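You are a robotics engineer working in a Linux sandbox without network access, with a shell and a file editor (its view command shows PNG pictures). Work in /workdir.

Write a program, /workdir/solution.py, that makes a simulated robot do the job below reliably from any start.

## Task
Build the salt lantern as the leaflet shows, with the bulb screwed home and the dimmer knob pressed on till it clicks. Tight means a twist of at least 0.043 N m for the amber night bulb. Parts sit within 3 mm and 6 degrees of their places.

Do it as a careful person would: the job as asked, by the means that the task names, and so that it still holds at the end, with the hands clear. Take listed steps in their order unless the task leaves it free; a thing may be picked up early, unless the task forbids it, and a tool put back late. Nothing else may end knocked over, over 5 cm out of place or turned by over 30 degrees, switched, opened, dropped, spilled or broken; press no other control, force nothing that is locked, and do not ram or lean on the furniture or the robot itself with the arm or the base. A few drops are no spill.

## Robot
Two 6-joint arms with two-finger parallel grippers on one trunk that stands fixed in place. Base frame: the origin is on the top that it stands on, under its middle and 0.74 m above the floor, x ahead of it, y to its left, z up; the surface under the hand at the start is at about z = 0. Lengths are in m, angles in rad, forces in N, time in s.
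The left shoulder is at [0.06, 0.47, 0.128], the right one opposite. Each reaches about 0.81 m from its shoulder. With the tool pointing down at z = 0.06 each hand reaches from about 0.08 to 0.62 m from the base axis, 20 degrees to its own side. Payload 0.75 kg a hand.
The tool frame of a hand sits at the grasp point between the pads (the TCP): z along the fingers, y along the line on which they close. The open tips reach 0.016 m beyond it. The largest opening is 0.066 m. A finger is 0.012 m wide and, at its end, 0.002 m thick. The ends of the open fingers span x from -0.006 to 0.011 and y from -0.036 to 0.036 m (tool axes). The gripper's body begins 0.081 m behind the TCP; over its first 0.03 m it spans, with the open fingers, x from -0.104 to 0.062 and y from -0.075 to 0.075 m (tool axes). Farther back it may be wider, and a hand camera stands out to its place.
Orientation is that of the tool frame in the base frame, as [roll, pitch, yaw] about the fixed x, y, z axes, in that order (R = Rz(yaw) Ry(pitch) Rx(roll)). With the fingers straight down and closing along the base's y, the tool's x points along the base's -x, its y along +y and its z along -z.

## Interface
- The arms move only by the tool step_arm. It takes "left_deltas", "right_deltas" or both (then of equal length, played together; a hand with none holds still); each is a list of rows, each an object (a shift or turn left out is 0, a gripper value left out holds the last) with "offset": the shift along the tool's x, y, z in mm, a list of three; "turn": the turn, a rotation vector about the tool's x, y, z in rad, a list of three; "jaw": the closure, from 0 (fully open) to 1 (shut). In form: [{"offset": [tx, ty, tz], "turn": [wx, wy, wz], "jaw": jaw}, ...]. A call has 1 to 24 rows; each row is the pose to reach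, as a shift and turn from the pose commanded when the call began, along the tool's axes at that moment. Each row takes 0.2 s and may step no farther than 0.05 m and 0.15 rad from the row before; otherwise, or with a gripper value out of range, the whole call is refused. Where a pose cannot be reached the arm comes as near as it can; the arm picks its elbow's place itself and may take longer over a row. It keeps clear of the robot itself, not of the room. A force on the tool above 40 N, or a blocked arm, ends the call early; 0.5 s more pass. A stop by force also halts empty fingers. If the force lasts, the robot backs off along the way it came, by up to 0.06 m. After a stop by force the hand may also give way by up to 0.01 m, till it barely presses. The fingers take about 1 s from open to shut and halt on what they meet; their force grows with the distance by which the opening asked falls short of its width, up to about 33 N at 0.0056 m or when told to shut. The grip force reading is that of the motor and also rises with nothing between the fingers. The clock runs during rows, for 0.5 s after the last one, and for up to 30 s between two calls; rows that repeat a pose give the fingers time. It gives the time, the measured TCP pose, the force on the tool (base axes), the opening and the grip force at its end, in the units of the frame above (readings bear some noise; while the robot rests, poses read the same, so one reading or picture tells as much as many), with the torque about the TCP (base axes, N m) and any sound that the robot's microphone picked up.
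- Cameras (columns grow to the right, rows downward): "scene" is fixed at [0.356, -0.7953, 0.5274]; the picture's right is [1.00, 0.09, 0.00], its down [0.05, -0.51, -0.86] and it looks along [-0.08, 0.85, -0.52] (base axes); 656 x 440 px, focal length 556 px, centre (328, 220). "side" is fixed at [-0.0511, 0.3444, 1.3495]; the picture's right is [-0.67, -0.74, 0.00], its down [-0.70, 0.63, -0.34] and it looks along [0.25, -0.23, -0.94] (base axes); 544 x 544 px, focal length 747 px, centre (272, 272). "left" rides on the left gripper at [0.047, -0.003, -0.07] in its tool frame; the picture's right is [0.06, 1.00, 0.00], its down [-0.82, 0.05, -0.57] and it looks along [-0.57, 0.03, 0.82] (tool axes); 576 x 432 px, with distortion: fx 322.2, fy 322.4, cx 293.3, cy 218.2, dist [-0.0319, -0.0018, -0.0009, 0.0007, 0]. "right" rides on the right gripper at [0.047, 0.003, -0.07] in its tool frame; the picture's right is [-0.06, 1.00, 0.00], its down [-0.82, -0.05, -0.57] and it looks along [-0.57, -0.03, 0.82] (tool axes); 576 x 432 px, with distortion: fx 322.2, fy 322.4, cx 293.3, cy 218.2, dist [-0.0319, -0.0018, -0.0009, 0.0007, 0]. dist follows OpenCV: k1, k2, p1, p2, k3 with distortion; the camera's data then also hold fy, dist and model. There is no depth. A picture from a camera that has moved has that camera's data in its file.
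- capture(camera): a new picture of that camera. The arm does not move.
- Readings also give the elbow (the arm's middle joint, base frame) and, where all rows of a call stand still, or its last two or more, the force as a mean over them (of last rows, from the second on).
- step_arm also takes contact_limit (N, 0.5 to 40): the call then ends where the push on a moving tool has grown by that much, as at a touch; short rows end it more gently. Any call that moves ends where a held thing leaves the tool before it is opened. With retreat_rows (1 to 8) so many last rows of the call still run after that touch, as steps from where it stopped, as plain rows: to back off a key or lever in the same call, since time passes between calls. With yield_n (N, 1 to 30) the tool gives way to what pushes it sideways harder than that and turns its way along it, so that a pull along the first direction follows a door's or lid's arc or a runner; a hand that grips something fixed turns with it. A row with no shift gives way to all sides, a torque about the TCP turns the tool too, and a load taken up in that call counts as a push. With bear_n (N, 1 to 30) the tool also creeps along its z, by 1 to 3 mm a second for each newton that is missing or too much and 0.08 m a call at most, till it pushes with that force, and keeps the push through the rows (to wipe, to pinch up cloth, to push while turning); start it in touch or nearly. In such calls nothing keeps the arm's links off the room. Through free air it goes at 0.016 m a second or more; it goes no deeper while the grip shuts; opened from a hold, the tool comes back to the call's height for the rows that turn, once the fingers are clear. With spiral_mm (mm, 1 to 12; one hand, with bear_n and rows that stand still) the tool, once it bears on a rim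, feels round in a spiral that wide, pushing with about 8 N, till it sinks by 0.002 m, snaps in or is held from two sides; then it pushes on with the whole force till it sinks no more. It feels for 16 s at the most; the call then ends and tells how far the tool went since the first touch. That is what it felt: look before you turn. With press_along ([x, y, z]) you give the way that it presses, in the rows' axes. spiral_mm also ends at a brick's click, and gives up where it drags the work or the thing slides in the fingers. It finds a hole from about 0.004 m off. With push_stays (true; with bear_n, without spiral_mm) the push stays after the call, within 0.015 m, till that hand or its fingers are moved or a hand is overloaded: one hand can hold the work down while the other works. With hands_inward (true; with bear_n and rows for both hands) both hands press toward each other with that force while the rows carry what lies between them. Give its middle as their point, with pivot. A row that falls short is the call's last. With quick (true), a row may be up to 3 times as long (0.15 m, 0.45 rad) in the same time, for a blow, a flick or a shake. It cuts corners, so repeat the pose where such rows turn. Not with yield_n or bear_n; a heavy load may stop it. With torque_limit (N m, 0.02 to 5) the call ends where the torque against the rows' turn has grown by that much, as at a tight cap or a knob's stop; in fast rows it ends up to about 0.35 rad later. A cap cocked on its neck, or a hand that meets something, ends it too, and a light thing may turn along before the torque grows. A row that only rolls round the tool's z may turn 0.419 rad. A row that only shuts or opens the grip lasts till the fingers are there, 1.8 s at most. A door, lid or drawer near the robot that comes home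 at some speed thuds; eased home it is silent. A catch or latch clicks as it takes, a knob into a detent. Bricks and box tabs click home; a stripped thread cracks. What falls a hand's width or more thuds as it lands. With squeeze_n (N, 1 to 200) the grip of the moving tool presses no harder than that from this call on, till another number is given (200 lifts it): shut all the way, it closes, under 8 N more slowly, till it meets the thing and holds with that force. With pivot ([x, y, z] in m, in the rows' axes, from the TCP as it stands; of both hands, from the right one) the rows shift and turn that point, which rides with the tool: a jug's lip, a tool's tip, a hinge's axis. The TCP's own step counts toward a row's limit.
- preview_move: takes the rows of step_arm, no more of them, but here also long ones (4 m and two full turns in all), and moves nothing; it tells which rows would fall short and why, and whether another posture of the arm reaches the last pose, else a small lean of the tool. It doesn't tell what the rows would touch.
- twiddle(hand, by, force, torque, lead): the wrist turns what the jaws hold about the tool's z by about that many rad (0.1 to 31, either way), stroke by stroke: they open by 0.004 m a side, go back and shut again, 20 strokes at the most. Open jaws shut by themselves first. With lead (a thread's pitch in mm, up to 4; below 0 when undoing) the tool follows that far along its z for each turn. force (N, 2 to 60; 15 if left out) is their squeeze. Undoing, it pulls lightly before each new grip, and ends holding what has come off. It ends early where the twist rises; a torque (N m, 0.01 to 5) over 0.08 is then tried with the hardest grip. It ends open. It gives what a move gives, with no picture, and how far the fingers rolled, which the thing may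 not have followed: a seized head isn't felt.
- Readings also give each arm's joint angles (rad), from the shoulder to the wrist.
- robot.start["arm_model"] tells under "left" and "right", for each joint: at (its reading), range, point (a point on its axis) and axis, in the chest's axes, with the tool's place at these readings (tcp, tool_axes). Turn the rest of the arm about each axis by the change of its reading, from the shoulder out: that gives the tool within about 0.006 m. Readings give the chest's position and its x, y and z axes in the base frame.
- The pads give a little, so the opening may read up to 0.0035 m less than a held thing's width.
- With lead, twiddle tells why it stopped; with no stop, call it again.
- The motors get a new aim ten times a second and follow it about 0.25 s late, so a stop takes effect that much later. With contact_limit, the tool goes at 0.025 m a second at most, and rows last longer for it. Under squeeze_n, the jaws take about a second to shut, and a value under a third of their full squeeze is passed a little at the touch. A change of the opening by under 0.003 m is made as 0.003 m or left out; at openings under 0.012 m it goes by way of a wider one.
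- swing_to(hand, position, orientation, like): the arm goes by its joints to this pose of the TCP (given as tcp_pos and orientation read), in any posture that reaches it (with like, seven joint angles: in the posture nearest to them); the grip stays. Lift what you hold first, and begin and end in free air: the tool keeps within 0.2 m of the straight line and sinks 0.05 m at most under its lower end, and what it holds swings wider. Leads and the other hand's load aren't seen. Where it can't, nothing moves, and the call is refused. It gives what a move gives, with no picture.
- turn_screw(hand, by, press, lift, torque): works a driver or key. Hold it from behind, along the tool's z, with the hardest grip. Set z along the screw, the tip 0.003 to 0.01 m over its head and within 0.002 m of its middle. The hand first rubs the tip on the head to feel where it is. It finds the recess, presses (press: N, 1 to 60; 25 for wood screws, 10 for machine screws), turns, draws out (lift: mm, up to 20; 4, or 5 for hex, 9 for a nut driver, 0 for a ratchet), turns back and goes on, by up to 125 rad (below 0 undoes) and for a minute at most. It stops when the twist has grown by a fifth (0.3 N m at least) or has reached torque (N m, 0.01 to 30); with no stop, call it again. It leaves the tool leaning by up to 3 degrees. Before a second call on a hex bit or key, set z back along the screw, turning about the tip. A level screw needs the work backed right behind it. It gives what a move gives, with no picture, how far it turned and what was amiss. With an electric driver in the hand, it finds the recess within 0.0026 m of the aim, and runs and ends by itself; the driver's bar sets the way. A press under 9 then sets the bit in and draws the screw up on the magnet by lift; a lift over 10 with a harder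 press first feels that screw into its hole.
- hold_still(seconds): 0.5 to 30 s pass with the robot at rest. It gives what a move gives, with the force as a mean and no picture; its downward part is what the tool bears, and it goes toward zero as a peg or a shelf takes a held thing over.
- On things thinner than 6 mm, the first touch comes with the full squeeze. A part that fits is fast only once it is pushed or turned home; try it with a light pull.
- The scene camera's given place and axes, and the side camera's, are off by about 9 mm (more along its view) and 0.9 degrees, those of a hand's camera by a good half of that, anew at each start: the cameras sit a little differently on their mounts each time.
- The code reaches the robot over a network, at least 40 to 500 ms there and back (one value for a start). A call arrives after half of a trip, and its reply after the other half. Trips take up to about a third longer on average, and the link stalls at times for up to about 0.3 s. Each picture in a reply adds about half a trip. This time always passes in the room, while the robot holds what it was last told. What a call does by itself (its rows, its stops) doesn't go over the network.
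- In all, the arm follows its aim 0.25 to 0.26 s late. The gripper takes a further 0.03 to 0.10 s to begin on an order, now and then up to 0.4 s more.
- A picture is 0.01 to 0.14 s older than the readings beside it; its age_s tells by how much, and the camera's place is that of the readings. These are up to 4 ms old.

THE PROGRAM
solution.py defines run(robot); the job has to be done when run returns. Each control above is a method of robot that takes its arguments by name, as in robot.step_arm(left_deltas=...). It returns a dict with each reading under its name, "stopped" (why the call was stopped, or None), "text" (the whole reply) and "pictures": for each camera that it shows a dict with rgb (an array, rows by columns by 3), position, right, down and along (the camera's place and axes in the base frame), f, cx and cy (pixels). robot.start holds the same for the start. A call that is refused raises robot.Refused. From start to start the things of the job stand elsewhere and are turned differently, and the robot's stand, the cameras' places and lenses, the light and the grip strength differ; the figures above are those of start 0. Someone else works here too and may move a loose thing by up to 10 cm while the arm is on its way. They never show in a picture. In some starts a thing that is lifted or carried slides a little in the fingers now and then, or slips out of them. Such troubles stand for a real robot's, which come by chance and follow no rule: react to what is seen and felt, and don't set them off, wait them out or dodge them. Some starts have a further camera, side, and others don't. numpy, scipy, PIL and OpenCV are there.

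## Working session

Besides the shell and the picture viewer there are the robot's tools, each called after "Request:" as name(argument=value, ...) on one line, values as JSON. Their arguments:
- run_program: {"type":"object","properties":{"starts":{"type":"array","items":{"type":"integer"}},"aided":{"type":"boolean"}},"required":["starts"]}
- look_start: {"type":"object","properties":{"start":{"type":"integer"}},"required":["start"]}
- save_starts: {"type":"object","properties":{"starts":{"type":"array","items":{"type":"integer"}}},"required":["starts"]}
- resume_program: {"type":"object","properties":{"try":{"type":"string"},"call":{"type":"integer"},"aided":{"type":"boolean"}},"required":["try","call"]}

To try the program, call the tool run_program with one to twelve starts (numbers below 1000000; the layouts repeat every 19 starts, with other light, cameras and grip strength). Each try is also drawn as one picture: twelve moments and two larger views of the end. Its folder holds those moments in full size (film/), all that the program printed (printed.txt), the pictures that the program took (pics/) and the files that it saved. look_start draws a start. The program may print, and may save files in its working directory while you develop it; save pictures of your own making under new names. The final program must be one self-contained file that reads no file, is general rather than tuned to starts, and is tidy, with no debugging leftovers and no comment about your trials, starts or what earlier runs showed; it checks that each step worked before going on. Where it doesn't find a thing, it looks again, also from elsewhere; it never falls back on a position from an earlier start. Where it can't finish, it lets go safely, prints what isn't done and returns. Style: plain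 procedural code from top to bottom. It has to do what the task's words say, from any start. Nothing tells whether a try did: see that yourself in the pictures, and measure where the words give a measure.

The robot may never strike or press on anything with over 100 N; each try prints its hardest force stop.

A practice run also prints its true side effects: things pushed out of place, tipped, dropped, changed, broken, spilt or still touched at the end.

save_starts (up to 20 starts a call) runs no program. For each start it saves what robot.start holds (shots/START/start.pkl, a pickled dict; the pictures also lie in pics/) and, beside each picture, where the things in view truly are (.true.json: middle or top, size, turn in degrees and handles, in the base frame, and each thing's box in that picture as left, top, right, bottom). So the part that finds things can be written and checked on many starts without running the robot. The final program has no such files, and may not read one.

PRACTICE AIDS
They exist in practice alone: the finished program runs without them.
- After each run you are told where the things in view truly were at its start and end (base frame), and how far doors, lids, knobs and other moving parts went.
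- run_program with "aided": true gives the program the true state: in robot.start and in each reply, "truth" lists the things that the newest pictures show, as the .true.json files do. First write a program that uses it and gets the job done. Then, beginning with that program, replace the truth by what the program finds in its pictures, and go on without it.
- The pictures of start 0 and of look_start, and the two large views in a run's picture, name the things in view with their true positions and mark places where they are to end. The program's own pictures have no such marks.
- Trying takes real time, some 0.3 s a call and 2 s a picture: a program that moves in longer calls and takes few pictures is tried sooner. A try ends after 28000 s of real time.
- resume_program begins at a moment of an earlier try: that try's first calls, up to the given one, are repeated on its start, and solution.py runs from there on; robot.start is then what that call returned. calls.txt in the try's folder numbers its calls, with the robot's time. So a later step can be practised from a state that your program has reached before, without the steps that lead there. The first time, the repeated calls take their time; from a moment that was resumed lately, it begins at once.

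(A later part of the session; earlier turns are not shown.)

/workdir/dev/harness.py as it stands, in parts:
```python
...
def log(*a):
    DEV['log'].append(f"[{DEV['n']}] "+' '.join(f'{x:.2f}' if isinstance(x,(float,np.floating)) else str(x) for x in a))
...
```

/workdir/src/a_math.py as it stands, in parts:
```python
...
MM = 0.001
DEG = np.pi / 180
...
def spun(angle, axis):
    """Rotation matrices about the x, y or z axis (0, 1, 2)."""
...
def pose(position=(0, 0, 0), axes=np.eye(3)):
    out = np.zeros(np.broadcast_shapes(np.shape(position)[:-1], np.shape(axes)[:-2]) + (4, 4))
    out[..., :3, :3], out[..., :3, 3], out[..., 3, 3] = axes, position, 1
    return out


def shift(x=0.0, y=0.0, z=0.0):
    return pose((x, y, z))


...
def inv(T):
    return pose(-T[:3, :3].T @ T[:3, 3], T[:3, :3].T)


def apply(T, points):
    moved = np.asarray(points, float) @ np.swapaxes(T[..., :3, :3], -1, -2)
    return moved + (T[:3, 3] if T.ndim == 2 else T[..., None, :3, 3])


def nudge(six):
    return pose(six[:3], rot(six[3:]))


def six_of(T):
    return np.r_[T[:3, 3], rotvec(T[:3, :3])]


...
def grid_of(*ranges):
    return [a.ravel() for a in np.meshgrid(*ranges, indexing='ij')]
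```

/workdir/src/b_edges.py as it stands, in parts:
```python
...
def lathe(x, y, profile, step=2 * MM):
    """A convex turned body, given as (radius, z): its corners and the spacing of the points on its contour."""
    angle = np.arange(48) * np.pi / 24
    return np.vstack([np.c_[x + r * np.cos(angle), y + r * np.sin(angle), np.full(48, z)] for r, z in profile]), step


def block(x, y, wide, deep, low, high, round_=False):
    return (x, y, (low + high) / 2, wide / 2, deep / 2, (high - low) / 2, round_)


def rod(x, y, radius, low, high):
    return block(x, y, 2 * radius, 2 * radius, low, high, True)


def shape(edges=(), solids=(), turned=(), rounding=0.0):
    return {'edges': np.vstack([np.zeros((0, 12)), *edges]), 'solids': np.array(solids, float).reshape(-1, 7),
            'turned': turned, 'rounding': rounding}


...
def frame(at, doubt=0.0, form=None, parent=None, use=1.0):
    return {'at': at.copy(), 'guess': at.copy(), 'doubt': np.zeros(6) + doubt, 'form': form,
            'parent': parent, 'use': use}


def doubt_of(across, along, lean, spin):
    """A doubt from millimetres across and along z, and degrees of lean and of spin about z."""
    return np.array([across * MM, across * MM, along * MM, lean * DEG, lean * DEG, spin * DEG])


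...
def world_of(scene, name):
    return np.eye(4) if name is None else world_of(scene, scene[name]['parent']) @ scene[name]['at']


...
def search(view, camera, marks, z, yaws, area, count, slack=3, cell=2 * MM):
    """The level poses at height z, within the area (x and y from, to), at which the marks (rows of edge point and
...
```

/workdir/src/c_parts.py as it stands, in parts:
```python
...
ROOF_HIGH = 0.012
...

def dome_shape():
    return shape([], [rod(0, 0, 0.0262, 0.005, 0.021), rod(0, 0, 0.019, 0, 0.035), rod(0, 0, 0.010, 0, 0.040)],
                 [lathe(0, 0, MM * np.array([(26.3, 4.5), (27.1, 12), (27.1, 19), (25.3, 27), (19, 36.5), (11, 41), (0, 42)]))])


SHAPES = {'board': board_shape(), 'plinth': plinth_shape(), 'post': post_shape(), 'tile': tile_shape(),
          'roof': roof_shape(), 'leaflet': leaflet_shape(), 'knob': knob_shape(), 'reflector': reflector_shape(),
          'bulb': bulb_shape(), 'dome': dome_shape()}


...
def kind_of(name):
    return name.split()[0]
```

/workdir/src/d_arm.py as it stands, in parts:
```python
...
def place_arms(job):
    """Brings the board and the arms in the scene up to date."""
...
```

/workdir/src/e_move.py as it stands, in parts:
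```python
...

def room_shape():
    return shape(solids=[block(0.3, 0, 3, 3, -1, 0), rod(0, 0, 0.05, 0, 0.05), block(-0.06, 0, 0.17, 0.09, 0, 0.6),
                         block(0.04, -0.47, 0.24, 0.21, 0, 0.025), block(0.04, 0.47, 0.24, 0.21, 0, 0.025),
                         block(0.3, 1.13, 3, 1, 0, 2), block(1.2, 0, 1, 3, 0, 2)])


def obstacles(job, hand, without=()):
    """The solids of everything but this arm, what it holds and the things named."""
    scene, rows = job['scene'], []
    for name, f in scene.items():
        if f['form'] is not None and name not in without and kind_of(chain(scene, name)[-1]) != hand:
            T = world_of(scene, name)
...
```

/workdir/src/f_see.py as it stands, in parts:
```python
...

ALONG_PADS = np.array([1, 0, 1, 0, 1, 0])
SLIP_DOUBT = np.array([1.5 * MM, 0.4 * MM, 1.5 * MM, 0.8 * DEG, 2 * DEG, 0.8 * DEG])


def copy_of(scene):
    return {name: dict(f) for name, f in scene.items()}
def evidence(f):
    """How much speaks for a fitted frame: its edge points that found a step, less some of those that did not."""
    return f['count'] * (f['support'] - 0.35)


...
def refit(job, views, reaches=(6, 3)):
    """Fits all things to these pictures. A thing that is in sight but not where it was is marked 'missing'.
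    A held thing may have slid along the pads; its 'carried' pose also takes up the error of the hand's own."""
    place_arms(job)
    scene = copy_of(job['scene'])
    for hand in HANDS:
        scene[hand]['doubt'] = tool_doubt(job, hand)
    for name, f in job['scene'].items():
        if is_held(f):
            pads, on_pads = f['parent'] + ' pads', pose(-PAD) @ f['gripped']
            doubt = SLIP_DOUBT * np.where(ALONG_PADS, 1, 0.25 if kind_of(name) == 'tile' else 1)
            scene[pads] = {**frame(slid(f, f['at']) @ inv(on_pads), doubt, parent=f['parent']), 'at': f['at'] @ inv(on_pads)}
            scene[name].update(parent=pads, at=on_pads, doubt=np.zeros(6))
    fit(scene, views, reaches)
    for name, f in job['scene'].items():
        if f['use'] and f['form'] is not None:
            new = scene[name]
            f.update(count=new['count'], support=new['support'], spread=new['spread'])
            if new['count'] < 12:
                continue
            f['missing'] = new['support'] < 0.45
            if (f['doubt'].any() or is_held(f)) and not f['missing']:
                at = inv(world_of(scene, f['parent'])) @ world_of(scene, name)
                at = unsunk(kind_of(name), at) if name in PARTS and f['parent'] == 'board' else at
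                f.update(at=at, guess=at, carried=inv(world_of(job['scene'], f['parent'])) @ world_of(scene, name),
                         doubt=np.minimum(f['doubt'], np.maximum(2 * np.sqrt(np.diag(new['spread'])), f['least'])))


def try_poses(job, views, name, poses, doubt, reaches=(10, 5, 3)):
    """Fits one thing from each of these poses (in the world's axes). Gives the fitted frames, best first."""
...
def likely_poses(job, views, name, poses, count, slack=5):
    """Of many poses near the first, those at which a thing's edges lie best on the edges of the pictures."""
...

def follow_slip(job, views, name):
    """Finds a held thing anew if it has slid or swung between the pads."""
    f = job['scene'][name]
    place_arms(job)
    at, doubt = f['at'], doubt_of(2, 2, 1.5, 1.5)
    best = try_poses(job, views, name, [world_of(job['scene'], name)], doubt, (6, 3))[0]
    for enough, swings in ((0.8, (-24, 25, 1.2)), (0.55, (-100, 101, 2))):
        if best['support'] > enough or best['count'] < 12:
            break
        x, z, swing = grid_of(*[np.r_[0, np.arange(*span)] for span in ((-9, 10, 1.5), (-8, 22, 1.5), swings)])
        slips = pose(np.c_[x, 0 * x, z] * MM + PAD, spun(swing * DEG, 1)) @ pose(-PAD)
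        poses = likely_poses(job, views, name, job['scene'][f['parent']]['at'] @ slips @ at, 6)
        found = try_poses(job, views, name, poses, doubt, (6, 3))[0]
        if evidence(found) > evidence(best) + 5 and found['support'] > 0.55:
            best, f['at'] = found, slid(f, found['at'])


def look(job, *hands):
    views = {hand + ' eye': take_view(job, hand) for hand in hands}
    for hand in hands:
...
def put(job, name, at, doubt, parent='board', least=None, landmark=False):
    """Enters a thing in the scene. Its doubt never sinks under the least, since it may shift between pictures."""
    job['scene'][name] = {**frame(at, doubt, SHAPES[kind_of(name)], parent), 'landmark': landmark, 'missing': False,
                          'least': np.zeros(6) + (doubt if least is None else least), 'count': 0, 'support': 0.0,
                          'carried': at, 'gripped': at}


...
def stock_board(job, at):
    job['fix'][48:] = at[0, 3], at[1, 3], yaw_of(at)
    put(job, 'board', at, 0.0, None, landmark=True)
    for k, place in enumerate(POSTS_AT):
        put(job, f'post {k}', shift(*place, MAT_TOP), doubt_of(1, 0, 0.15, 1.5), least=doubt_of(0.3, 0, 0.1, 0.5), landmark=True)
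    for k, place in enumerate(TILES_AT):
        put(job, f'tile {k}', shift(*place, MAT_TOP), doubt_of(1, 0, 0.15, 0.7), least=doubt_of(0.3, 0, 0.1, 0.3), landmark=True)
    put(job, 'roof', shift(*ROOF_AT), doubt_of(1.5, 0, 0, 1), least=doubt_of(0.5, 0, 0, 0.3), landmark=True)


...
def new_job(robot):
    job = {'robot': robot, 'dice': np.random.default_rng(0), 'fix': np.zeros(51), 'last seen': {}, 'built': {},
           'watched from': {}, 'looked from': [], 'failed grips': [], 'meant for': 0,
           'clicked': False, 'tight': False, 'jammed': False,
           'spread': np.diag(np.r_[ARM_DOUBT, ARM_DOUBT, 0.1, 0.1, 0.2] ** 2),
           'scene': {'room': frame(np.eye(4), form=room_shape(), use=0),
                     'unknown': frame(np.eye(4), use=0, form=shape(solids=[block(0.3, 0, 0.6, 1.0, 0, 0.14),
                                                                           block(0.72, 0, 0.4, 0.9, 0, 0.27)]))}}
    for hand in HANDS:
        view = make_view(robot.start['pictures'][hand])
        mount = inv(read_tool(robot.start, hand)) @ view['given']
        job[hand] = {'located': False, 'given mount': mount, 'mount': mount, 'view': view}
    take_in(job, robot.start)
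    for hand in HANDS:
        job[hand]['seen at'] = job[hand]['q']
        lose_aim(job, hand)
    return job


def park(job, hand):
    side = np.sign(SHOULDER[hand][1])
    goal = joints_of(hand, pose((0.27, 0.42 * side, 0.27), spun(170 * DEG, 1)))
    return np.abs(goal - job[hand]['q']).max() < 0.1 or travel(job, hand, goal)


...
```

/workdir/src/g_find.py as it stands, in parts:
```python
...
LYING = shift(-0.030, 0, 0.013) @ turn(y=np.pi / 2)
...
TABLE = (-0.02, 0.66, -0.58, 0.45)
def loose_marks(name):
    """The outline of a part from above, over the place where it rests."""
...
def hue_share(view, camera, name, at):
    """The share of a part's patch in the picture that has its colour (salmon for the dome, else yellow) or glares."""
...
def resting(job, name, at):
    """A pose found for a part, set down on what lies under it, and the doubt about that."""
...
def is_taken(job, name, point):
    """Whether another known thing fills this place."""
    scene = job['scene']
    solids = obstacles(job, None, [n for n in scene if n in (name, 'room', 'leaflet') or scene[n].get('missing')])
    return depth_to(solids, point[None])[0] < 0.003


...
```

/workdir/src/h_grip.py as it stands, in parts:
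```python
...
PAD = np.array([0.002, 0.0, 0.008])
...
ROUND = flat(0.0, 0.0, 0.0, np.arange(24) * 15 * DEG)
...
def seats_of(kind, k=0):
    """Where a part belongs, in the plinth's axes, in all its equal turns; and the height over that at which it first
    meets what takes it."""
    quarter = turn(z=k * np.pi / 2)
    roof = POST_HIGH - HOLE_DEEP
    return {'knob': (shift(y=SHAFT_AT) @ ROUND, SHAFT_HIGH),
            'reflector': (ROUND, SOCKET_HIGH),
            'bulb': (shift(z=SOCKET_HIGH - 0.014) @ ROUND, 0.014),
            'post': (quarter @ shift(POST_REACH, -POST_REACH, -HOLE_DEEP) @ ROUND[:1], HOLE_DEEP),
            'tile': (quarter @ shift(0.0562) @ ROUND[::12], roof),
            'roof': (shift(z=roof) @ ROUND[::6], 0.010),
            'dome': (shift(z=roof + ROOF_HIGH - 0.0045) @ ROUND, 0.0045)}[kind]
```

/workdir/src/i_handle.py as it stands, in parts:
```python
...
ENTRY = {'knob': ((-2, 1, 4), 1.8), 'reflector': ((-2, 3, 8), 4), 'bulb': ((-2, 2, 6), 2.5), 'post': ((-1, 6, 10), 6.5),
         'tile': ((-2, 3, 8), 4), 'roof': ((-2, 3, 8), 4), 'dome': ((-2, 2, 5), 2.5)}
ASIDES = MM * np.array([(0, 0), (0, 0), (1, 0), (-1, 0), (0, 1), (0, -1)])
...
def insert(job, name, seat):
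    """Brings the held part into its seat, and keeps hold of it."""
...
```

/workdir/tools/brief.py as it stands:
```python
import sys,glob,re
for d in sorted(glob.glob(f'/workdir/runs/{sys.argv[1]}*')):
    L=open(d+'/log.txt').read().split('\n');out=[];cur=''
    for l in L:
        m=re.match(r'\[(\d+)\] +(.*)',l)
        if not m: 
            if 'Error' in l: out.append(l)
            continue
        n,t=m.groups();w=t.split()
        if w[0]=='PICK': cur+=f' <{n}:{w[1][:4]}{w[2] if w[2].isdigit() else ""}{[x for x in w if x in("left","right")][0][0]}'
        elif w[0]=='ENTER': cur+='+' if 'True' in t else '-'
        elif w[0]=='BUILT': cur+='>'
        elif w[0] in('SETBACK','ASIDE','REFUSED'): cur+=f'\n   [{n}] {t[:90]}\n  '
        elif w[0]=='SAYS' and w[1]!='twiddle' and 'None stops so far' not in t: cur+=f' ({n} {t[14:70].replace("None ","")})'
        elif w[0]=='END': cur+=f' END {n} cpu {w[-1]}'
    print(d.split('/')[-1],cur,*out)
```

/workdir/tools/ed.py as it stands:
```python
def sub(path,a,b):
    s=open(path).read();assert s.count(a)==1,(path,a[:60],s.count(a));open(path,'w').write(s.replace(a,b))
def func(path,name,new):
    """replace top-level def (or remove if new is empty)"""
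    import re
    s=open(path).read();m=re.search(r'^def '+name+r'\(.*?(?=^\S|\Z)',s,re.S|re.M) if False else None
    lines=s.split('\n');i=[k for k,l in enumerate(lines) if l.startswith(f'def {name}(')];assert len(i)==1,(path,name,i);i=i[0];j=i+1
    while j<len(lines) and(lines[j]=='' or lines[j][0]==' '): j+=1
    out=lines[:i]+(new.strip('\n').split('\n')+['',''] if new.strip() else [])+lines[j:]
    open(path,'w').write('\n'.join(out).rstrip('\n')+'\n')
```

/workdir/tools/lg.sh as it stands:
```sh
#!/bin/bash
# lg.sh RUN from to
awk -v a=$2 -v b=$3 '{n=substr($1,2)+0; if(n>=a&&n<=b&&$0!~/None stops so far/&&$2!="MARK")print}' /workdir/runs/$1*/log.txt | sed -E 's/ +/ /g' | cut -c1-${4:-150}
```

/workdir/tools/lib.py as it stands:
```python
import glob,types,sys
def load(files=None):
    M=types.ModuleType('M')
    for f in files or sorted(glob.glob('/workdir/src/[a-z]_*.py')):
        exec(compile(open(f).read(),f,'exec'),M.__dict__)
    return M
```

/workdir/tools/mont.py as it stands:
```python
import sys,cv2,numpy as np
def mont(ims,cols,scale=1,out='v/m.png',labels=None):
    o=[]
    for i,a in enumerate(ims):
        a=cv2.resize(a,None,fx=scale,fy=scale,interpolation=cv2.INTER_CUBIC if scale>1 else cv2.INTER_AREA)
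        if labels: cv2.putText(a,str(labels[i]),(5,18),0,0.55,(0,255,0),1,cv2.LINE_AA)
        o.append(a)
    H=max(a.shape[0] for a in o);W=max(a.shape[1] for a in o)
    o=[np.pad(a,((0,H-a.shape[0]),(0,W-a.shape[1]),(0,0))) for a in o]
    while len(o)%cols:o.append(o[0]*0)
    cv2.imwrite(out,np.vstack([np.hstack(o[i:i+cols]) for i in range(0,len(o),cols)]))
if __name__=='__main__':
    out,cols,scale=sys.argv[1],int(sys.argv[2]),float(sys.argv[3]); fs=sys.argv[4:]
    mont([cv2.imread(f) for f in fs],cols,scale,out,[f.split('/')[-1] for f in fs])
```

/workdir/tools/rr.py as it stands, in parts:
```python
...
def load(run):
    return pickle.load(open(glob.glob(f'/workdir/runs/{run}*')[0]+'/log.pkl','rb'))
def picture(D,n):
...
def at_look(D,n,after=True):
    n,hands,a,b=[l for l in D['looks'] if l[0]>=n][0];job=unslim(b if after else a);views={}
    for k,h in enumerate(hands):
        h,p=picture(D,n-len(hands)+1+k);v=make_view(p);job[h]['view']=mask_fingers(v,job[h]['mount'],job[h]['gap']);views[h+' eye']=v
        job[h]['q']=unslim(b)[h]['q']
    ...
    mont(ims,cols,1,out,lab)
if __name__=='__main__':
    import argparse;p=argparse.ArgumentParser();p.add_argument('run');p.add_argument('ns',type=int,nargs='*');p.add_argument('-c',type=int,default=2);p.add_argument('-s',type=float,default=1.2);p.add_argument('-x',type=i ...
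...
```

View /workdir/start0/pics/000_scene.png

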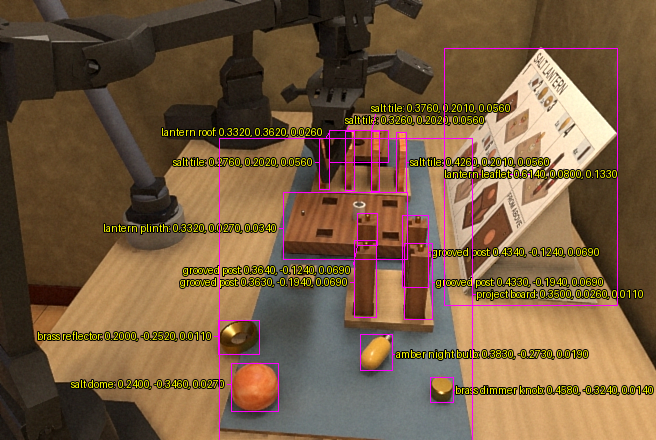

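```bash
cd /workdir
python3 - <<'E'
import sys;sys.path.insert(0,'tools')
from ed import *
func('src/e_move.py','room_shape','''
def room_shape():
    return shape(solids=[block(0.3, 0, 3, 3, -1, 0), rod(0, 0, 0.05, 0, 0.05), block(-0.06, 0, 0.17, 0.09, 0, 0.6),
                         block(0.04, -0.47, 0.24, 0.21, 0, 0.025), block(0.04, 0.47, 0.24, 0.21, 0, 0.025),
                         block(1.2, 0, 1, 3, 0, 2)])


def sides_shape():
    """The wall to the left of the board and the space to be left alone on its right."""
    return shape(solids=[block(0.3, 1.13, 3, 1, 0, 2), block(0.3, -1.18, 3, 1, 0, 0.25)])
''')
sub('src/f_see.py',"""    put(job, 'board', at, 0.0, None, landmark=True)
""","""    job['scene']['sides']['at'] = shift(y=at[1, 3])
    put(job, 'board', at, 0.0, None, landmark=True)
""")
sub('src/f_see.py',"""form=room_shape(), use=0),
""","""form=room_shape(), use=0),
                     'sides': frame(shift(y=-0.05), form=sides_shape(), use=0),
""")
sub('src/f_see.py',"pose((0.27, 0.42 * side, 0.27)","pose((0.32, 0.45 * side, 0.27)")
func('src/c_parts.py','dome_shape','''
def dome_shape():
    """It has a spigot under its body."""
    body = MM * np.array([(26.85, 8.1), (26.95, 12), (26.95, 20), (25.95, 24), (24.9, 28), (22.3, 32), (19.8, 35),
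                          (16.5, 38), (12.8, 40), (0, 43)])
    return shape([], [rod(0, 0, 0.0258, 0.008, 0.022), rod(0, 0, 0.019, 0.008, 0.034), rod(0, 0, 0.010, 0.008, 0.040),
                      rod(0, 0, 0.020, 0, 0.008)],
                 [lathe(0, 0, body), lathe(0, 0, [(0.0201, 0), (0.0201, 0.011)], 3 * MM)])
''')
sub('src/h_grip.py',"shift(z=roof + ROOF_HIGH - 0.0045) @ ROUND, 0.0045)","shift(z=roof + ROOF_HIGH - 0.008) @ ROUND, 0.008)")
sub('src/i_handle.py',"'dome': ((-2, 2, 5), 2.5)","'dome': ((-2, 3, 7), 4)")
E
python3 tools/table.py; cat tools/b_dome.py | head -50; grep -n "room" src/*.py | grep "'room'"
```

```text
0 board:0.350,0.026,0.011 y-90 t0| leaflet:0.614,0.080,0.133 y-92 t0| plinth:0.332,0.027,0.034 y-90 t0| bulb:0.383,-0.273,0.019 y68 t90| knob:0.458,-0.324,0.014 y37 t0| refl:0.200,-0.252,0.011 y133 t11| dome:0.240,-0.346,0.027 y77 t0|
1 board:0.356,0.050,0.011 y-90 t0| leaflet:0.618,0.028,0.133 y-90 t0| plinth:0.304,0.042,0.034 y12 t0| bulb:0.434,-0.283,0.019 y44 t90| knob:0.488,-0.254,0.014 y-160 t0| refl:0.218,-0.157,0.012 y-29 t0| dome:0.237,-0.296,0.027 y-46 t0|
2 board:0.345,0.000,0.011 y-90 t0| leaflet:0.623,0.023,0.133 y-90 t0| plinth:0.340,-0.007,0.034 y100 t0| bulb:0.482,-0.254,0.019 y-106 t90| knob:0.394,-0.278,0.014 y101 t0| refl:0.216,-0.237,0.012 y-37 t0| dome:0.258,-0.323,0.027 y-63 t0|
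3 board:0.358,0.096,0.011 y-90 t0| leaflet:0.611,0.100,0.133 y-90 t0| plinth:0.325,0.108,0.034 y-100 t0| bulb:0.383,-0.314,0.019 y155 t90| knob:0.204,-0.020,0.008 y-113 t0| refl:0.241,-0.134,0.012 y18 t0| dome:0.239,-0.249,0.027 y-99 t0|
4 board:0.306,0.000,0.011 y-90 t0| leaflet:0.567,0.030,0.133 y-89 t0| plinth:0.261,0.007,0.034 y-174 t0| bulb:0.119,-0.193,0.013 y11 t90| knob:0.413,-0.284,0.014 y-40 t0| refl:0.082,-0.208,0.006 y4 t0| dome:0.184,-0.365,0.027 y120 t0|
5 board:0.298,0.009,0.011 y-91 t0| leaflet:0.566,0.035,0.133 y-90 t0| plinth:0.315,-0.011,0.034 y96 t0| bulb:0.314,-0.299,0.019 y-86 t90| knob:0.342,-0.362,0.014 y-178 t0| refl:0.134,-0.241,0.009 y23 t7| dome:0.193,-0.357,0.027 y-139 t0|
6 board:0.350,0.053,0.011 y-91 t0| leaflet:0.616,0.064,0.133 y-92 t0| plinth:0.332,0.053,0.034 y-91 t0| bulb:0.418,-0.353,0.019 y-142 t90| knob:0.372,-0.336,0.014 y54 t0| refl:0.216,-0.159,0.012 y176 t0| dome:0.195,-0.256,0.025 y61 t14|
7 board:0.306,0.100,0.011 y-90 t0| leaflet:0.563,0.184,0.133 y-89 t0| plinth:0.255,0.133,0.034 y90 t0| bulb:0.359,-0.288,0.019 y-175 t90| knob:0.179,-0.058,0.014 y-143 t0| refl:0.172,-0.143,0.012 y84 t0| dome:0.210,-0.280,0.027 y-162 t0|
8 board:0.356,-0.049,0.011 y-90 t0| leaflet:0.621,-0.090,0.133 y-90 t0| plinth:0.331,-0.048,0.034 y-112 t0| bulb:0.314,-0.300,0.019 y-28 t90| knob:0.355,-0.377,0.014 y-175 t0| refl:0.107,-0.251,0.006 y134 t0| dome:0.222,-0.399,0.027 y-175 t0|
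9 board:0.307,0.010,0.011 y-90 t0| leaflet:0.562,-0.021,0.133 y-90 t0| plinth:0.264,0.010,0.034 y178 t0| bulb:0.177,-0.175,0.019 y-162 t90| knob:0.261,-0.297,0.014 y6 t0| refl:0.165,-0.271,0.011 y-177 t12| dome:0.201,-0.365,0.027 y8 t0|
10 board:0.307,0.003,0.011 y-90 t0| leaflet:0.567,-0.008,0.133 y-90 t0| plinth:0.289,0.003,0.034 y-90 t0| bulb:0.103,-0.128,0.013 y47 t90| knob:0.388,-0.265,0.014 y-15 t0| refl:0.195,-0.248,0.012 y176 t0| dome:0.207,-0.366,0.027 y171 t0|
11 board:0.306,0.000,0.011 y-90 t0| leaflet:0.564,-0.024,0.133 y-91 t0| plinth:0.288,0.000,0.034 y-90 t0| bulb:0.139,0.091,0.013 y-155 t90| knob:0.410,-0.381,0.014 y-52 t0| refl:0.042,-0.220,0.006 y-109 t0| dome:0.159,-0.355,0.026 y132 t18|
12 board:0.346,0.048,0.011 y-90 t0| leaflet:0.606,0.045,0.133 y-88 t0| plinth:0.328,0.048,0.034 y-90 t0| bulb:0.566,-0.211,0.013 y-156 t90| knob:0.471,-0.186,0.014 y-80 t0| refl:0.184,-0.252,0.009 y30 t7| dome:0.275,-0.272,0.027 y-90 t0|
13 board:0.308,0.108,0.011 y-90 t0| leaflet:0.561,0.100,0.133 y-90 t0| plinth:0.329,0.079,0.034 y96 t0| bulb:0.235,-0.294,0.019 y52 t90| knob:0.443,-0.248,0.014 y52 t0| refl:0.111,-0.101,0.006 y-58 t0| dome:0.218,-0.176,0.027 y164 t0|
14 board:0.346,0.057,0.011 y-89 t0| leaflet:0.617,0.043,0.133 y-89 t0| plinth:0.328,0.056,0.034 y-89 t0| bulb:0.304,-0.352,0.019 y36 t90| knob:0.386,-0.334,0.014 y146 t0| refl:0.226,-0.187,0.012 y37 t0| dome:0.221,-0.302,0.027 y141 t0|
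15 board:0.306,0.000,0.011 y-90 t0| leaflet:0.567,0.001,0.133 y-89 t0| plinth:0.269,-0.002,0.034 y10 t0| bulb:0.292,-0.312,0.019 y95 t90| knob:0.214,-0.406,0.014 y-12 t0| refl:0.184,-0.202,0.012 y-109 t0| dome:0.236,-0.320,0.027 y-90 t0|
16 board:0.306,-0.050,0.011 y-90 t0| leaflet:0.564,-0.123,0.133 y-89 t0| plinth:0.262,-0.042,0.034 y-96 t0| bulb:0.434,-0.290,0.019 y149 t90| knob:0.261,-0.330,0.014 y23 t0| refl:0.144,-0.286,0.009 y-52 t7| dome:0.182,-0.376,0.027 y120 t0|
17 board:0.356,-0.050,0.011 y-90 t0| leaflet:0.617,-0.078,0.133 y-91 t0| plinth:0.338,-0.050,0.034 y-90 t0| bulb:0.202,-0.168,0.013 y-87 t90| knob:0.448,-0.382,0.014 y-115 t0| refl:0.214,-0.293,0.012 y136 t13| dome:0.257,-0.424,0.027 y95 t0|
18 board:0.306,0.100,0.011 y-90 t0| leaflet:0.564,0.089,0.133 y-89 t0| plinth:0.252,0.121,0.034 y95 t0| bulb:0.352,-0.218,0.019 y-90 t90| knob:0.320,-0.169,0.014 y109 t0| refl:0.202,-0.126,0.012 y-172 t0| dome:0.202,-0.222,0.027 y-132 t0|
import sys;sys.path.insert(0,'/workdir/tools')
from rr import *
import bundle
ZS=[12,16,20,24,28,32,35,38,40]
def models(G):
    prof=[(G['r0'],G['z0'])]+[(G[f'r{z}'],z) for z in ZS]+[(0,G['top'])]
    return {'dome':shape([],[rod(0,0,.0258,G['z0']*MM+.0002,.022),rod(0,0,.019,.008,.034),rod(0,0,.010,.008,.040),rod(0,0,.0205,0,.008)],
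        [lathe(0,0,MM*np.array(prof)),lathe(0,0,MM*np.array([(G['rs'],0),(G['rs'],G['z0']+3)]))])}
G={'r0':26.3,'z0':8.,'rs':21.,'top':42.,**{f'r{z}':float(np.interp(z,(12,19,27,32,36.5,41),(27.1,27.1,25.3,22.8,19,11))) for z in ZS}}
problems=[];labs=[]
for run in sorted(glob.glob('runs/020*')+glob.glob('runs/022*')):
    D=load(run[5:])
    for n,hands,a,b in D['looks']:
        j=pickle.loads(b);f=j['scene'].get('dome')
        if not f or f.get('count',0)<60 or f['support']<.6: continue
        held=f['parent'] in HANDS;home=f['parent']=='plinth'
        if (held and len(hands)==2) or home or(not held and f['count']>78 and np.random.rand()<.3):
            job,views=at_look(D,n);sc=copy_of(job['scene'])
            for k,g in sc.items():
                if k!='dome': g['doubt']=np.zeros(6)
            for h in hands: sc[h]['doubt']=doubt_of(1,1,.3,.3)
            g=sc['dome'];g['kind']='dome';g['form']=models(G)['dome']
            if home: g['at']=g['guess']=seats_of('dome')[0][0]@shift(z=-.0035);g['doubt']=doubt_of(1,.2,.3,0)
            elif held: g['doubt']=doubt_of(3,3,8,0);g['guess']=g['at']
            else: g['at']=g['guess']=shift(*g['at'][:2,3],.006);g['doubt']=doubt_of(3,.3,.3,0)
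            fit(sc,views,(10,6,3))
            if g['support']>.6: problems.append((sc,views));labs.append((run[-2:],n,held,home,[(t['tilt']) for c in D['calls'] if c[0]==n for t in c[3].get('truth',[]) if 'dome' in t['name']]))
print(len(problems))
for it in range(4):
    G,s=bundle.step(M,problems,models,G,list(G),{k:1. for k in G})
    for sc,v in problems: fit(sc,v,(4,3))
    print({k:round(float(v),2) for k,v in G.items()},np.mean([sc['dome']['support'] for sc,_ in problems]))
for (sc,v),l in zip(problems,labs):
    if l[2]: print(l,(lambda a,b:(np.degrees(np.cross(a,b))).round(1))(sc["dome"]["gripped"][:3,2],sc["dome"]["at"][:3,2]),f"{np.degrees(np.arccos(world_of(sc,'dome')[2,2])):.1f} {sc['dome']['support']:.2f}/{sc['dome']['count']}",(np.sqrt(np.diag(sc['dome']['spread']))*SIX).round(1)[:5])
ims=[]
for sc,v in [p for p,l in zip(problems,labs) if l[2] or l[3]][::6][:12]:
    e=list(v)[-1];c=project(v[e],apply(inv(world_of(sc,e))@world_of(sc,'dome'),np.array([[0,0,.015]])))[0]
    a=dbg.draw(M,sc,e,v[e],2.6);x,y=(c*2.6).astype(int);ims.append(a[max(0,y-160):y+160,max(0,x-170):x+170])
mont(ims,4,1,'v/a.png')
src/f_see.py:315:           'scene': {'room': frame(np.eye(4), form=room_shape(), use=0),
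src/g_find.py:62:    solids = obstacles(job, None, [n for n in scene if n in (name, 'room', 'leaflet') or scene[n].get('missing')])
```

```bash
cd /workdir && python3 - <<'E'
import sys;sys.path.insert(0,'tools')
from ed import *
p='src/f_see.py'
sub(p,'''ALONG_PADS = np.array([1, 0, 1, 0, 1, 0])
SLIP_DOUBT = np.array([1.5 * MM, 0.4 * MM, 1.5 * MM, 0.8 * DEG, 2 * DEG, 0.8 * DEG])


''','')
func(p,'slid','''
def slip_doubt(kind):
    """How far a held part may shift along and about the tool's axes. The dome can roll every way between the pads."""
    sizes = {'tile': (1.5, 0.1, 1.5, 0.2, 2, 0.2), 'dome': (1.5, 0.4, 1.5, 4, 5, 4)}.get(kind, (1.5, 0.4, 1.5, 0.8, 2, 0.8))
    return np.array(sizes) * (MM, MM, MM, DEG, DEG, DEG)


def slid(kind, gripped, at):
    """The nearest to this pose in the hand that a held part can reach by sliding and swinging along the pads."""
    is_free = slip_doubt(kind) > (MM, MM, MM, DEG, DEG, DEG)
    return pose(PAD) @ nudge(is_free * six_of(pose(-PAD) @ at @ inv(gripped) @ pose(PAD))) @ pose(-PAD) @ gripped
''')
sub(p,'''            doubt = SLIP_DOUBT * np.where(ALONG_PADS, 1, 0.25 if kind_of(name) == 'tile' else 1)
            scene[pads] = {**frame(slid(f, f['at']) @ inv(on_pads), doubt, parent=f['parent']), 'at': f['at'] @ inv(on_pads)}
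''','''            guess = slid(kind_of(name), f['gripped'], f['at']) @ inv(on_pads)
            scene[pads] = {**frame(guess, slip_doubt(kind_of(name)), parent=f['parent']), 'at': f['at'] @ inv(on_pads)}
''')
func(p,'follow_slip','''
def follow_slip(job, views, name):
    """Finds a held thing anew if it has slid or swung between the pads."""
    f, kind = job['scene'][name], kind_of(name)
    place_arms(job)
    at, doubt, reaches = f['at'], doubt_of(2, 2, 1.5, 1.5), (6, 3)
    best = try_poses(job, views, name, [world_of(job['scene'], name)], doubt, reaches)[0]
    if kind == 'dome':
        doubt, reaches = doubt_of(2, 2, 5, 0), (10, 6, 3)
    for enough, swings in ((0.8, (-24, 25, 1.2)), (0.55, (-100, 101, 2))):
        if best['support'] > enough or best['count'] < 12:
            break
        x, z, swing = grid_of(*[np.r_[0, np.arange(*span)] for span in ((-9, 10, 1.5), (-8, 22, 1.5), swings)])
        slips = pose(np.c_[x, 0 * x, z] * MM + PAD, spun(swing * DEG, 1)) @ pose(-PAD)
        poses = job['scene'][f['parent']]['at'] @ slips @ at
        found = try_poses(job, views, name, [poses[0], *likely_poses(job, views, name, poses, 6)], doubt, reaches)[0]
        if evidence(found) > evidence(best) + 5 and found['support'] > 0.55:
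            best, f['at'] = found, slid(kind, f['gripped'], found['at'])
''')
E
python3 tools/lint.py | tail -5; cat tools/lint.py | head -30
python3 tools/brief.py 022_start31; tools/lg.sh 022_start31 0 200 | grep -v "head pan" | head -80
```

```text
unused open_seats job
unused say_truth word
undefined set()
unused globals {'resume', 'os', 'sys', 'go_on', 'copy'}
long lines [1651, 2063, 2137, 2211, 2389, 2464, 2465, 2469, 2482, 2517, 2550] lines 2571
import ast,builtins,sys,symtable
src=open('/workdir/solution.py').read();top=symtable.symtable(src,'s','exec')
defined={s.get_name() for s in top.get_symbols() if s.is_assigned() or s.is_imported() or s.is_namespace()}
used=set()
def walk(t):
    for s in t.get_symbols():
        if s.is_referenced() and s.is_global(): used.add(s.get_name())
        if t.get_type()=='function' and s.is_local() and not s.is_referenced() and not s.get_name().startswith(('_','.')) and not any(s.get_name() in [x.get_name() for x in c.get_symbols()] for c in t.get_children()): print('unused',t.get_name(),s.get_name())
    for c in t.get_children(): walk(c)
walk(top)
print('undefined',used-defined-set(dir(builtins)));print('unused globals',defined-used-{'run'})
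print('long lines',[i+1 for i,l in enumerate(src.split('\n')) if len(l)>135],'lines',src.count('\n'))
022_start31  <69:knobr+> (114 heard: snap) <115:reflr+>
   [223] SETBACK bulb the bulb is not to be found
  
   [303] SETBACK bulb the bulb is not to be found
  
   [384] SETBACK bulb the bulb is not to be found
   <423:bulbr
   [426] SETBACK bulb the bulb is not where it was
   <440:bulbr
   [444] SETBACK bulb the bulb is not where it was
   <504:bulbr
   [508] SETBACK bulb the bulb is not where it was
  
   [604] SETBACK bulb the bulb is not to be found
   <613:bulbr
   [616] SETBACK bulb the bulb is not where it was
   <630:bulbr
   [634] SETBACK bulb the bulb is not where it was
   END 636 cpu 244.64
[16] FOUND dome [ 269.8 -275.1 5.5] 1.00/86
[16] FOUND reflector [ 179.7 -253.2 4.8] 0.80/117
[20] FOUND knob [ 464.7 -186. 5.9] 0.89/72
[69] PICK knob right tilt -20 z 12
[75] eye knob [-1.2 0.4 0.4 0.3 -0. -0. ] 0.83/65
[77] eye knob [ 0.4 -0.1 0.4 0.1 -0. -0. ] 0.85/65
[80] got [-0.7 0. -0.6] F [ 3.8 2.4 -0.3] gap 24.7
[82] look off slip [ 1.2 -0. -2.6 -0.2 1.6 0.1] 0.84/37
[87] carry off [ 0.2 1. 0. -0.1 -0. -0.2] F [-1.3 -1. 0. ] gap 24.7
[88] carry off [ 1.3 0.7 -0.1 -0. 0. 0. ] F [-1. -2.8 0.5] gap 24.7
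[90] look off [-0.2 0.9 -1.1 -0.2 0.3 -0.1] slip [ 0.7 -0. -2. -0.2 1.3 0.1] 0.85/54
[91] carry off [ 0.8 -0.1 -0. 0. -0.1 -0.1] F [-1.5 -3. -0.1] gap 24.7
[93] look off [ 0.5 -0.2 -0.3 0.2 0.2 -0.2] slip [ 0.5 -0. -1.6 -0.2 1. 0.1] 0.85/55
[93] ENTER knob True 4.29
[94] carry off [-0.2 0.1 2.5 0.2 0.1 -0.2] F [-3.7 -9.6 4.9] gap 24.7
[96] look off [-0.2 -0. 2.7 0.2 0.1 -0.1] slip [ 0.5 -0. -1.6 -0.2 1. 0.1] 0.81/54
[100] BUILT knob 0 [-0. 0.1 1.8 0.2 -0.9 0. ] 0.85/115
[105] eye knob [ 0.5 -0.1 0.1 -0.4 -1.3 0.1] 0.88/60
[113] press F [-0.2 -1.1 12.6] gap 0.0
[114] SAYS step_arm None heard: snap
[114] press F [-0.8 -2.3 15.2] gap 0.0
[115] PICK reflector right tilt 10 z 11
[118] eye reflector [1.9 2.4 0.8 0.7 0.4 0. ] 0.98/126
[120] look ('right',) [False] 
[120] eye reflector [-0.2 -0.1 -0.1 -0.3 -0.9 0. ] 0.95/126
[123] got [0.4 0. 1. ] F [-1.1 -1.2 6.5] gap 49.1
[125] look ('right',) [False] reflector:0.96/106
[125] look off slip [-0.5 -0.1 -0.4 -0.2 -1.5 -0. ] 0.96/106
[129] carry off [-0.2 -0.4 -1.7 -0.1 -0.1 -0.1] F [-0.3 2. -0.8] gap 49.1
[130] carry off [ 1.2 -0.4 -1.3 0.1 -0.1 0.1] F [-3.2 -4.8 -0.7] gap 49.1
[132] look off [ 1.3 -0.5 -1.5 -0.2 0.8 0.4] slip [-0.6 -0.1 -0.7 -0.1 -0.6 -0.1] 0.92/190
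[133] carry off [ 0.5 -0.1 -0.4 -0. -0.1 0.3] F [-2.5 -4.3 -0.5] gap 49.1
[135] look off [ 0.8 -0.2 -0.5 0.1 -0.2 0.3] slip [-0.6 -0. -0.6 -0.1 -0.8 -0.1] 0.89/172
[135] ENTER reflector True 8.48
[136] carry off [ 0.3 -0.7 -2.2 -0.1 -0.3 0.2] F [0.3 0. 1.2] gap 49.1
[137] carry off [-0.5 -0.4 1.4 -0.2 -0.1 0.1] F [-0.8 -1.2 8.2] gap 49.1
[139] look off [-0.5 -0.3 1.5 -0.2 -0.3 -0.1] slip [-0.5 -0. -0.6 -0. -1. -0. ] 0.96/157
[143] BUILT reflector 0 [-0.8 -0.3 0.6 0.1 -0. -0. ] 0.94/207
```

```bash
cd /workdir && python3 tools/rr.py 022_start31 12 16 20 24 28 32 -c 3 -s 1.0 -n; python3 - <<'E'
import sys;sys.path.insert(0,'/workdir/tools')
from rr import *
D=load('022_start31')
print([l[0] for l in D['looks']][:30])
for c in D['calls']:
    if c[1]=='capture':
        for t in c[3].get('truth',[]):
            if 'bulb' in t['name'] and c[0]<230: print(c[0],t['centre'],t['yaw'],t['tilt'],t.get('box'))
E
```

```text
[14, 16, 18, 20, 23, 26, 31, 34, 38, 42, 44, 46, 48, 52, 55, 57, 59, 61, 64, 66, 69, 75, 77, 82, 90, 93, 96, 100, 105, 118]
3 [0.566, -0.211, 0.013] -156.0 90 None
5 [0.566, -0.211, 0.013] -156.0 90 None
8 [0.566, -0.211, 0.013] -156.0 90 None
10 [0.566, -0.211, 0.013] -156.0 90 None
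14 [0.566, -0.211, 0.013] -156.0 90 None
16 [0.566, -0.211, 0.013] -156.0 90 None
18 [0.566, -0.211, 0.013] -156.0 90 None
20 [0.566, -0.211, 0.013] -156.0 90 None
23 [0.566, -0.211, 0.013] -156.0 90 None
26 [0.566, -0.211, 0.013] -156.0 90 None
31 [0.566, -0.211, 0.013] -156.0 90 None
34 [0.566, -0.211, 0.013] -156.0 90 None
38 [0.566, -0.211, 0.013] -156.0 90 None
42 [0.566, -0.211, 0.013] -156.0 90 None
44 [0.566, -0.211, 0.013] -156.0 90 None
46 [0.566, -0.211, 0.013] -156.0 90 None
48 [0.566, -0.211, 0.013] -156.0 90 None
52 [0.566, -0.211, 0.013] -156.0 90 None
55 [0.566, -0.211, 0.013] -156.0 90 None
57 [0.566, -0.211, 0.013] -156.0 90 None
59 [0.566, -0.211, 0.013] -156.0 90 None
61 [0.566, -0.211, 0.013] -156.0 90 None
64 [0.566, -0.211, 0.013] -156.0 90 None
66 [0.566, -0.211, 0.013] -156.0 90 None
69 [0.566, -0.211, 0.013] -156.0 90 None
75 [0.566, -0.211, 0.013] -156.0 90 None
77 [0.566, -0.211, 0.013] -156.0 90 None
82 [0.566, -0.211, 0.013] -156.0 90 None
89 [0.566, -0.211, 0.013] -156.0 90 None
90 [0.566, -0.211, 0.013] -156.0 90 None
92 [0.566, -0.211, 0.013] -156.0 90 None
93 [0.566, -0.211, 0.013] -156.0 90 None
95 [0.566, -0.211, 0.013] -156.0 90 None
96 [0.566, -0.211, 0.013] -156.0 90 None
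99 [0.566, -0.211, 0.013] -156.0 90 None
100 [0.566, -0.211, 0.013] -156.0 90 None
105 [0.566, -0.211, 0.013] -156.0 90 None
118 [0.566, -0.211, 0.013] -156.0 90 None
120 [0.566, -0.211, 0.013] -156.0 90 None
125 [0.566, -0.211, 0.013] -156.0 90 None
131 [0.566, -0.211, 0.013] -156.0 90 None
132 [0.566, -0.211, 0.013] -156.0 90 None
134 [0.566, -0.211, 0.013] -156.0 90 None
135 [0.566, -0.211, 0.013] -156.0 90 None
138 [0.566, -0.211, 0.013] -156.0 90 None
139 [0.566, -0.211, 0.013] -156.0 90 None
142 [0.566, -0.211, 0.013] -156.0 90 None
143 [0.566, -0.211, 0.013] -156.0 90 None
146 [0.566, -0.211, 0.013] -156.0 90 None
148 [0.566, -0.211, 0.013] -156.0 90 None
150 [0.566, -0.211, 0.013] -156.0 90 None
152 [0.566, -0.211, 0.013] -156.0 90 None
154 [0.566, -0.211, 0.013] -156.0 90 None
156 [0.566, -0.211, 0.013] -156.0 90 None
158 [0.566, -0.211, 0.013] -156.0 90 None
162 [0.566, -0.211, 0.013] -156.0 90 None
165 [0.566, -0.211, 0.013] -156.0 90 None
169 [0.566, -0.211, 0.013] -156.0 90 None
171 [0.566, -0.211, 0.013] -156.0 90 None
173 [0.566, -0.211, 0.013] -156.0 90 None
176 [0.566, -0.211, 0.013] -156.0 90 None
178 [0.566, -0.211, 0.013] -156.0 90 None
180 [0.566, -0.211, 0.013] -156.0 90 None
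182 [0.566, -0.211, 0.013] -156.0 90 None
184 [0.566, -0.211, 0.013] -156.0 90 None
186 [0.566, -0.211, 0.013] -156.0 90 None
188 [0.566, -0.211, 0.013] -156.0 90 None
190 [0.566, -0.211, 0.013] -156.0 90 None
192 [0.566, -0.211, 0.013] -156.0 90 None
195 [0.566, -0.211, 0.013] -156.0 90 None
197 [0.566, -0.211, 0.013] -156.0 90 None
201 [0.566, -0.211, 0.013] -156.0 90 None
203 [0.566, -0.211, 0.013] -156.0 90 None
207 [0.566, -0.211, 0.013] -156.0 90 None
209 [0.566, -0.211, 0.013] -156.0 90 None
211 [0.566, -0.211, 0.013] -156.0 90 None
213 [0.566, -0.211, 0.013] -156.0 90 None
216 [0.566, -0.211, 0.013] -156.0 90 None
221 [0.566, -0.211, 0.013] -156.0 90 None
223 [0.566, -0.211, 0.013] -156.0 90 None
228 [0.566, -0.211, 0.013] -156.0 90 None
```

View /workdir/v/a.png

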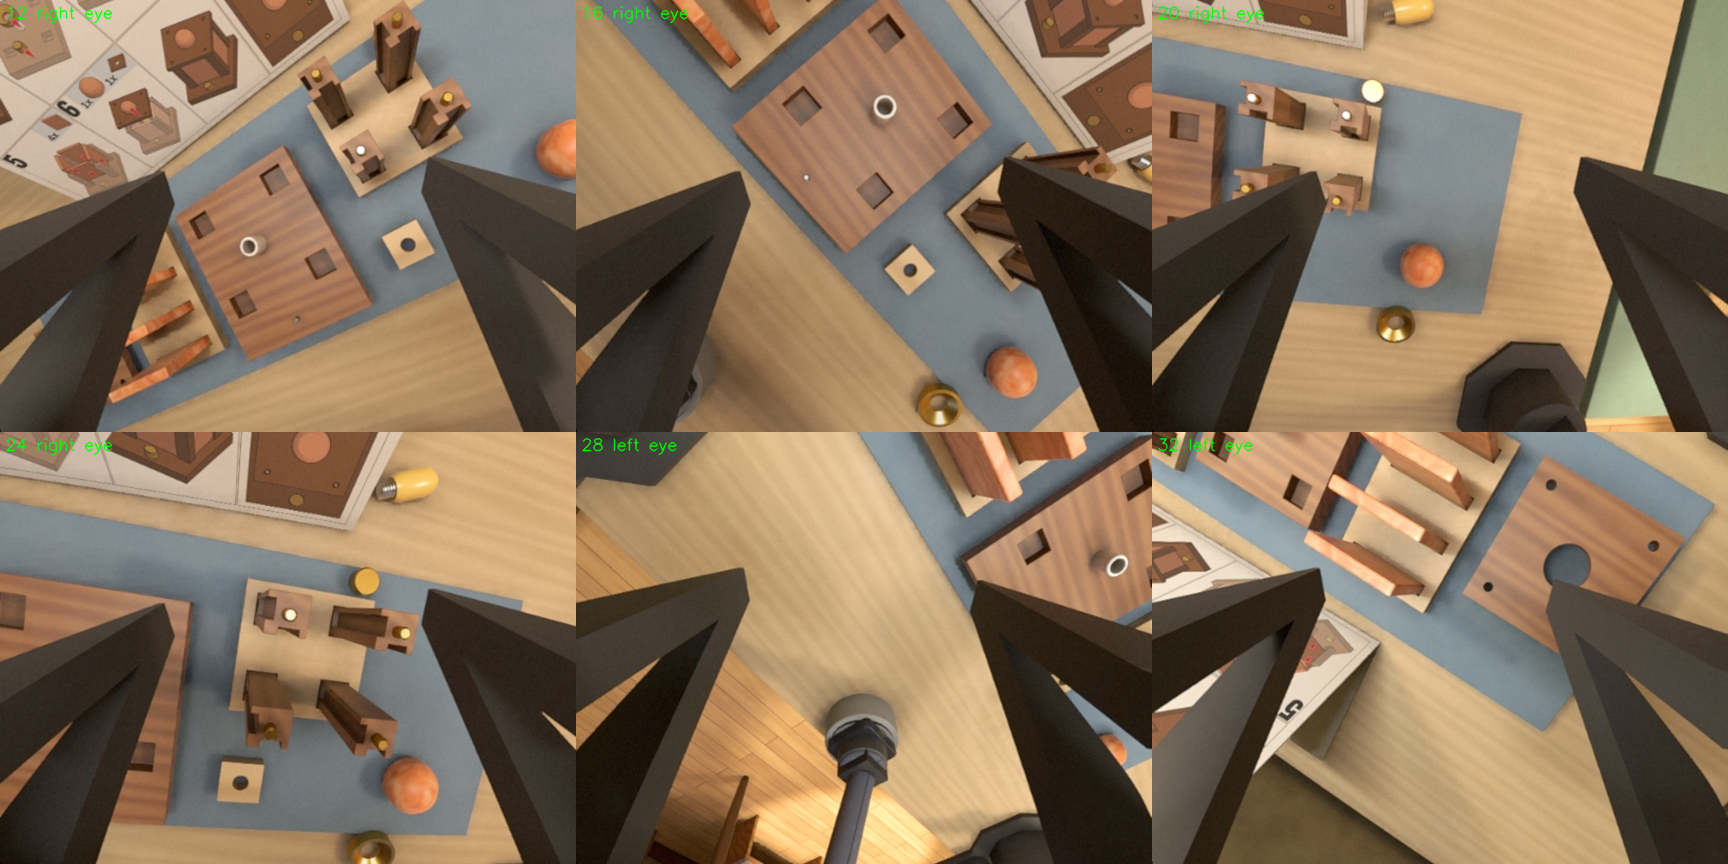

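```bash
cd /workdir && cat > tools/t_loose.py <<'E'
"""collect candidates of loose parts with truth labels"""
import sys;sys.path.insert(0,'/workdir/tools')
from rr import *
def truth_at(D,n):
    T={}
    for c in D['calls']:
        if c[0]>n: break
        for t in c[3].get('truth',[]): T[t['name'].split()[-1]]=t
    return T
def fix_scene(job):
    sc=job['scene']
    if 'sides' not in sc: sc['sides']=frame(shift(y=sc['board']['at'][1,3]),form=sides_shape(),use=0)
    sc['room']['form']=room_shape()
def survey_looks(run):
    D=load(run);L=open(glob.glob(f'runs/{run}*')[0]+'/log.txt').read().split('\n')
    first=[int(l[1:l.index(']')]) for l in L if ' PICK ' in l][:1] or [90]
    for n,hands,a,b in D['looks']:
        if n<first[0] and len(hands)==1:
            job,views=at_look(D,n);fix_scene(job)
            if job[hands[0]]['located']: yield n,hands[0],job,views[hands[0]+' eye'],truth_at(D,n)
RUNS=[os.path.basename(r) for r in sorted(glob.glob('runs/019*')+glob.glob('runs/02*'))]
if __name__=='__main__':
    for n,hand,job,view,T in survey_looks('022_start31'):
        if n==26:
            sc=job['scene'];print(sc['leaflet']['at'][:3,3],sc['leaflet']['form'] is SHAPES['leaflet'])
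            cam=world_of(sc,hand+' eye')
            for place in search(view,cam,loose_marks('bulb'),0.004,np.arange(0,360,7.5)*DEG,TABLE,10,cell=1.5*MM):
                at,doubt=resting(job,'bulb',place@LYING);f=try_poses(job,{hand+' eye':view},'bulb',[at],doubt,(6,4,3))[0]
                print(place[:2,3]*1e3,round(hue_share(view,cam,'bulb',at),2),is_taken(job,'bulb',apply(at,(0,0,.036))),round(f['support'],2),f['count'])
E
python3 tools/t_loose.py; python3 tools/rr.py 022_start31 14 16 -c 2 -s 1.3
```

```text
[ 0.2 -0.1  0. ] True
[ 562. -214.] 0.92 False 0.0 0
[ 464.5 -172. ] 0.5 True 0.61 74
[436.  -92.5] 0.0 True 0.72 39
[ 466.  -185.5] 0.49 True 0.4 83
[ 566.5 -226. ] 0.91 False 0.0 0
[ 193. -235.] 0.61 False 0.55 75
[ 266.5 -103. ] 0.26 True 0.27 60
[268. -91.] 0.25 True 0.39 87
[ 320.5 -122.5] 0.12 False 0.58 19
[ 427.  -182.5] 0.0 True 0.0 0
```

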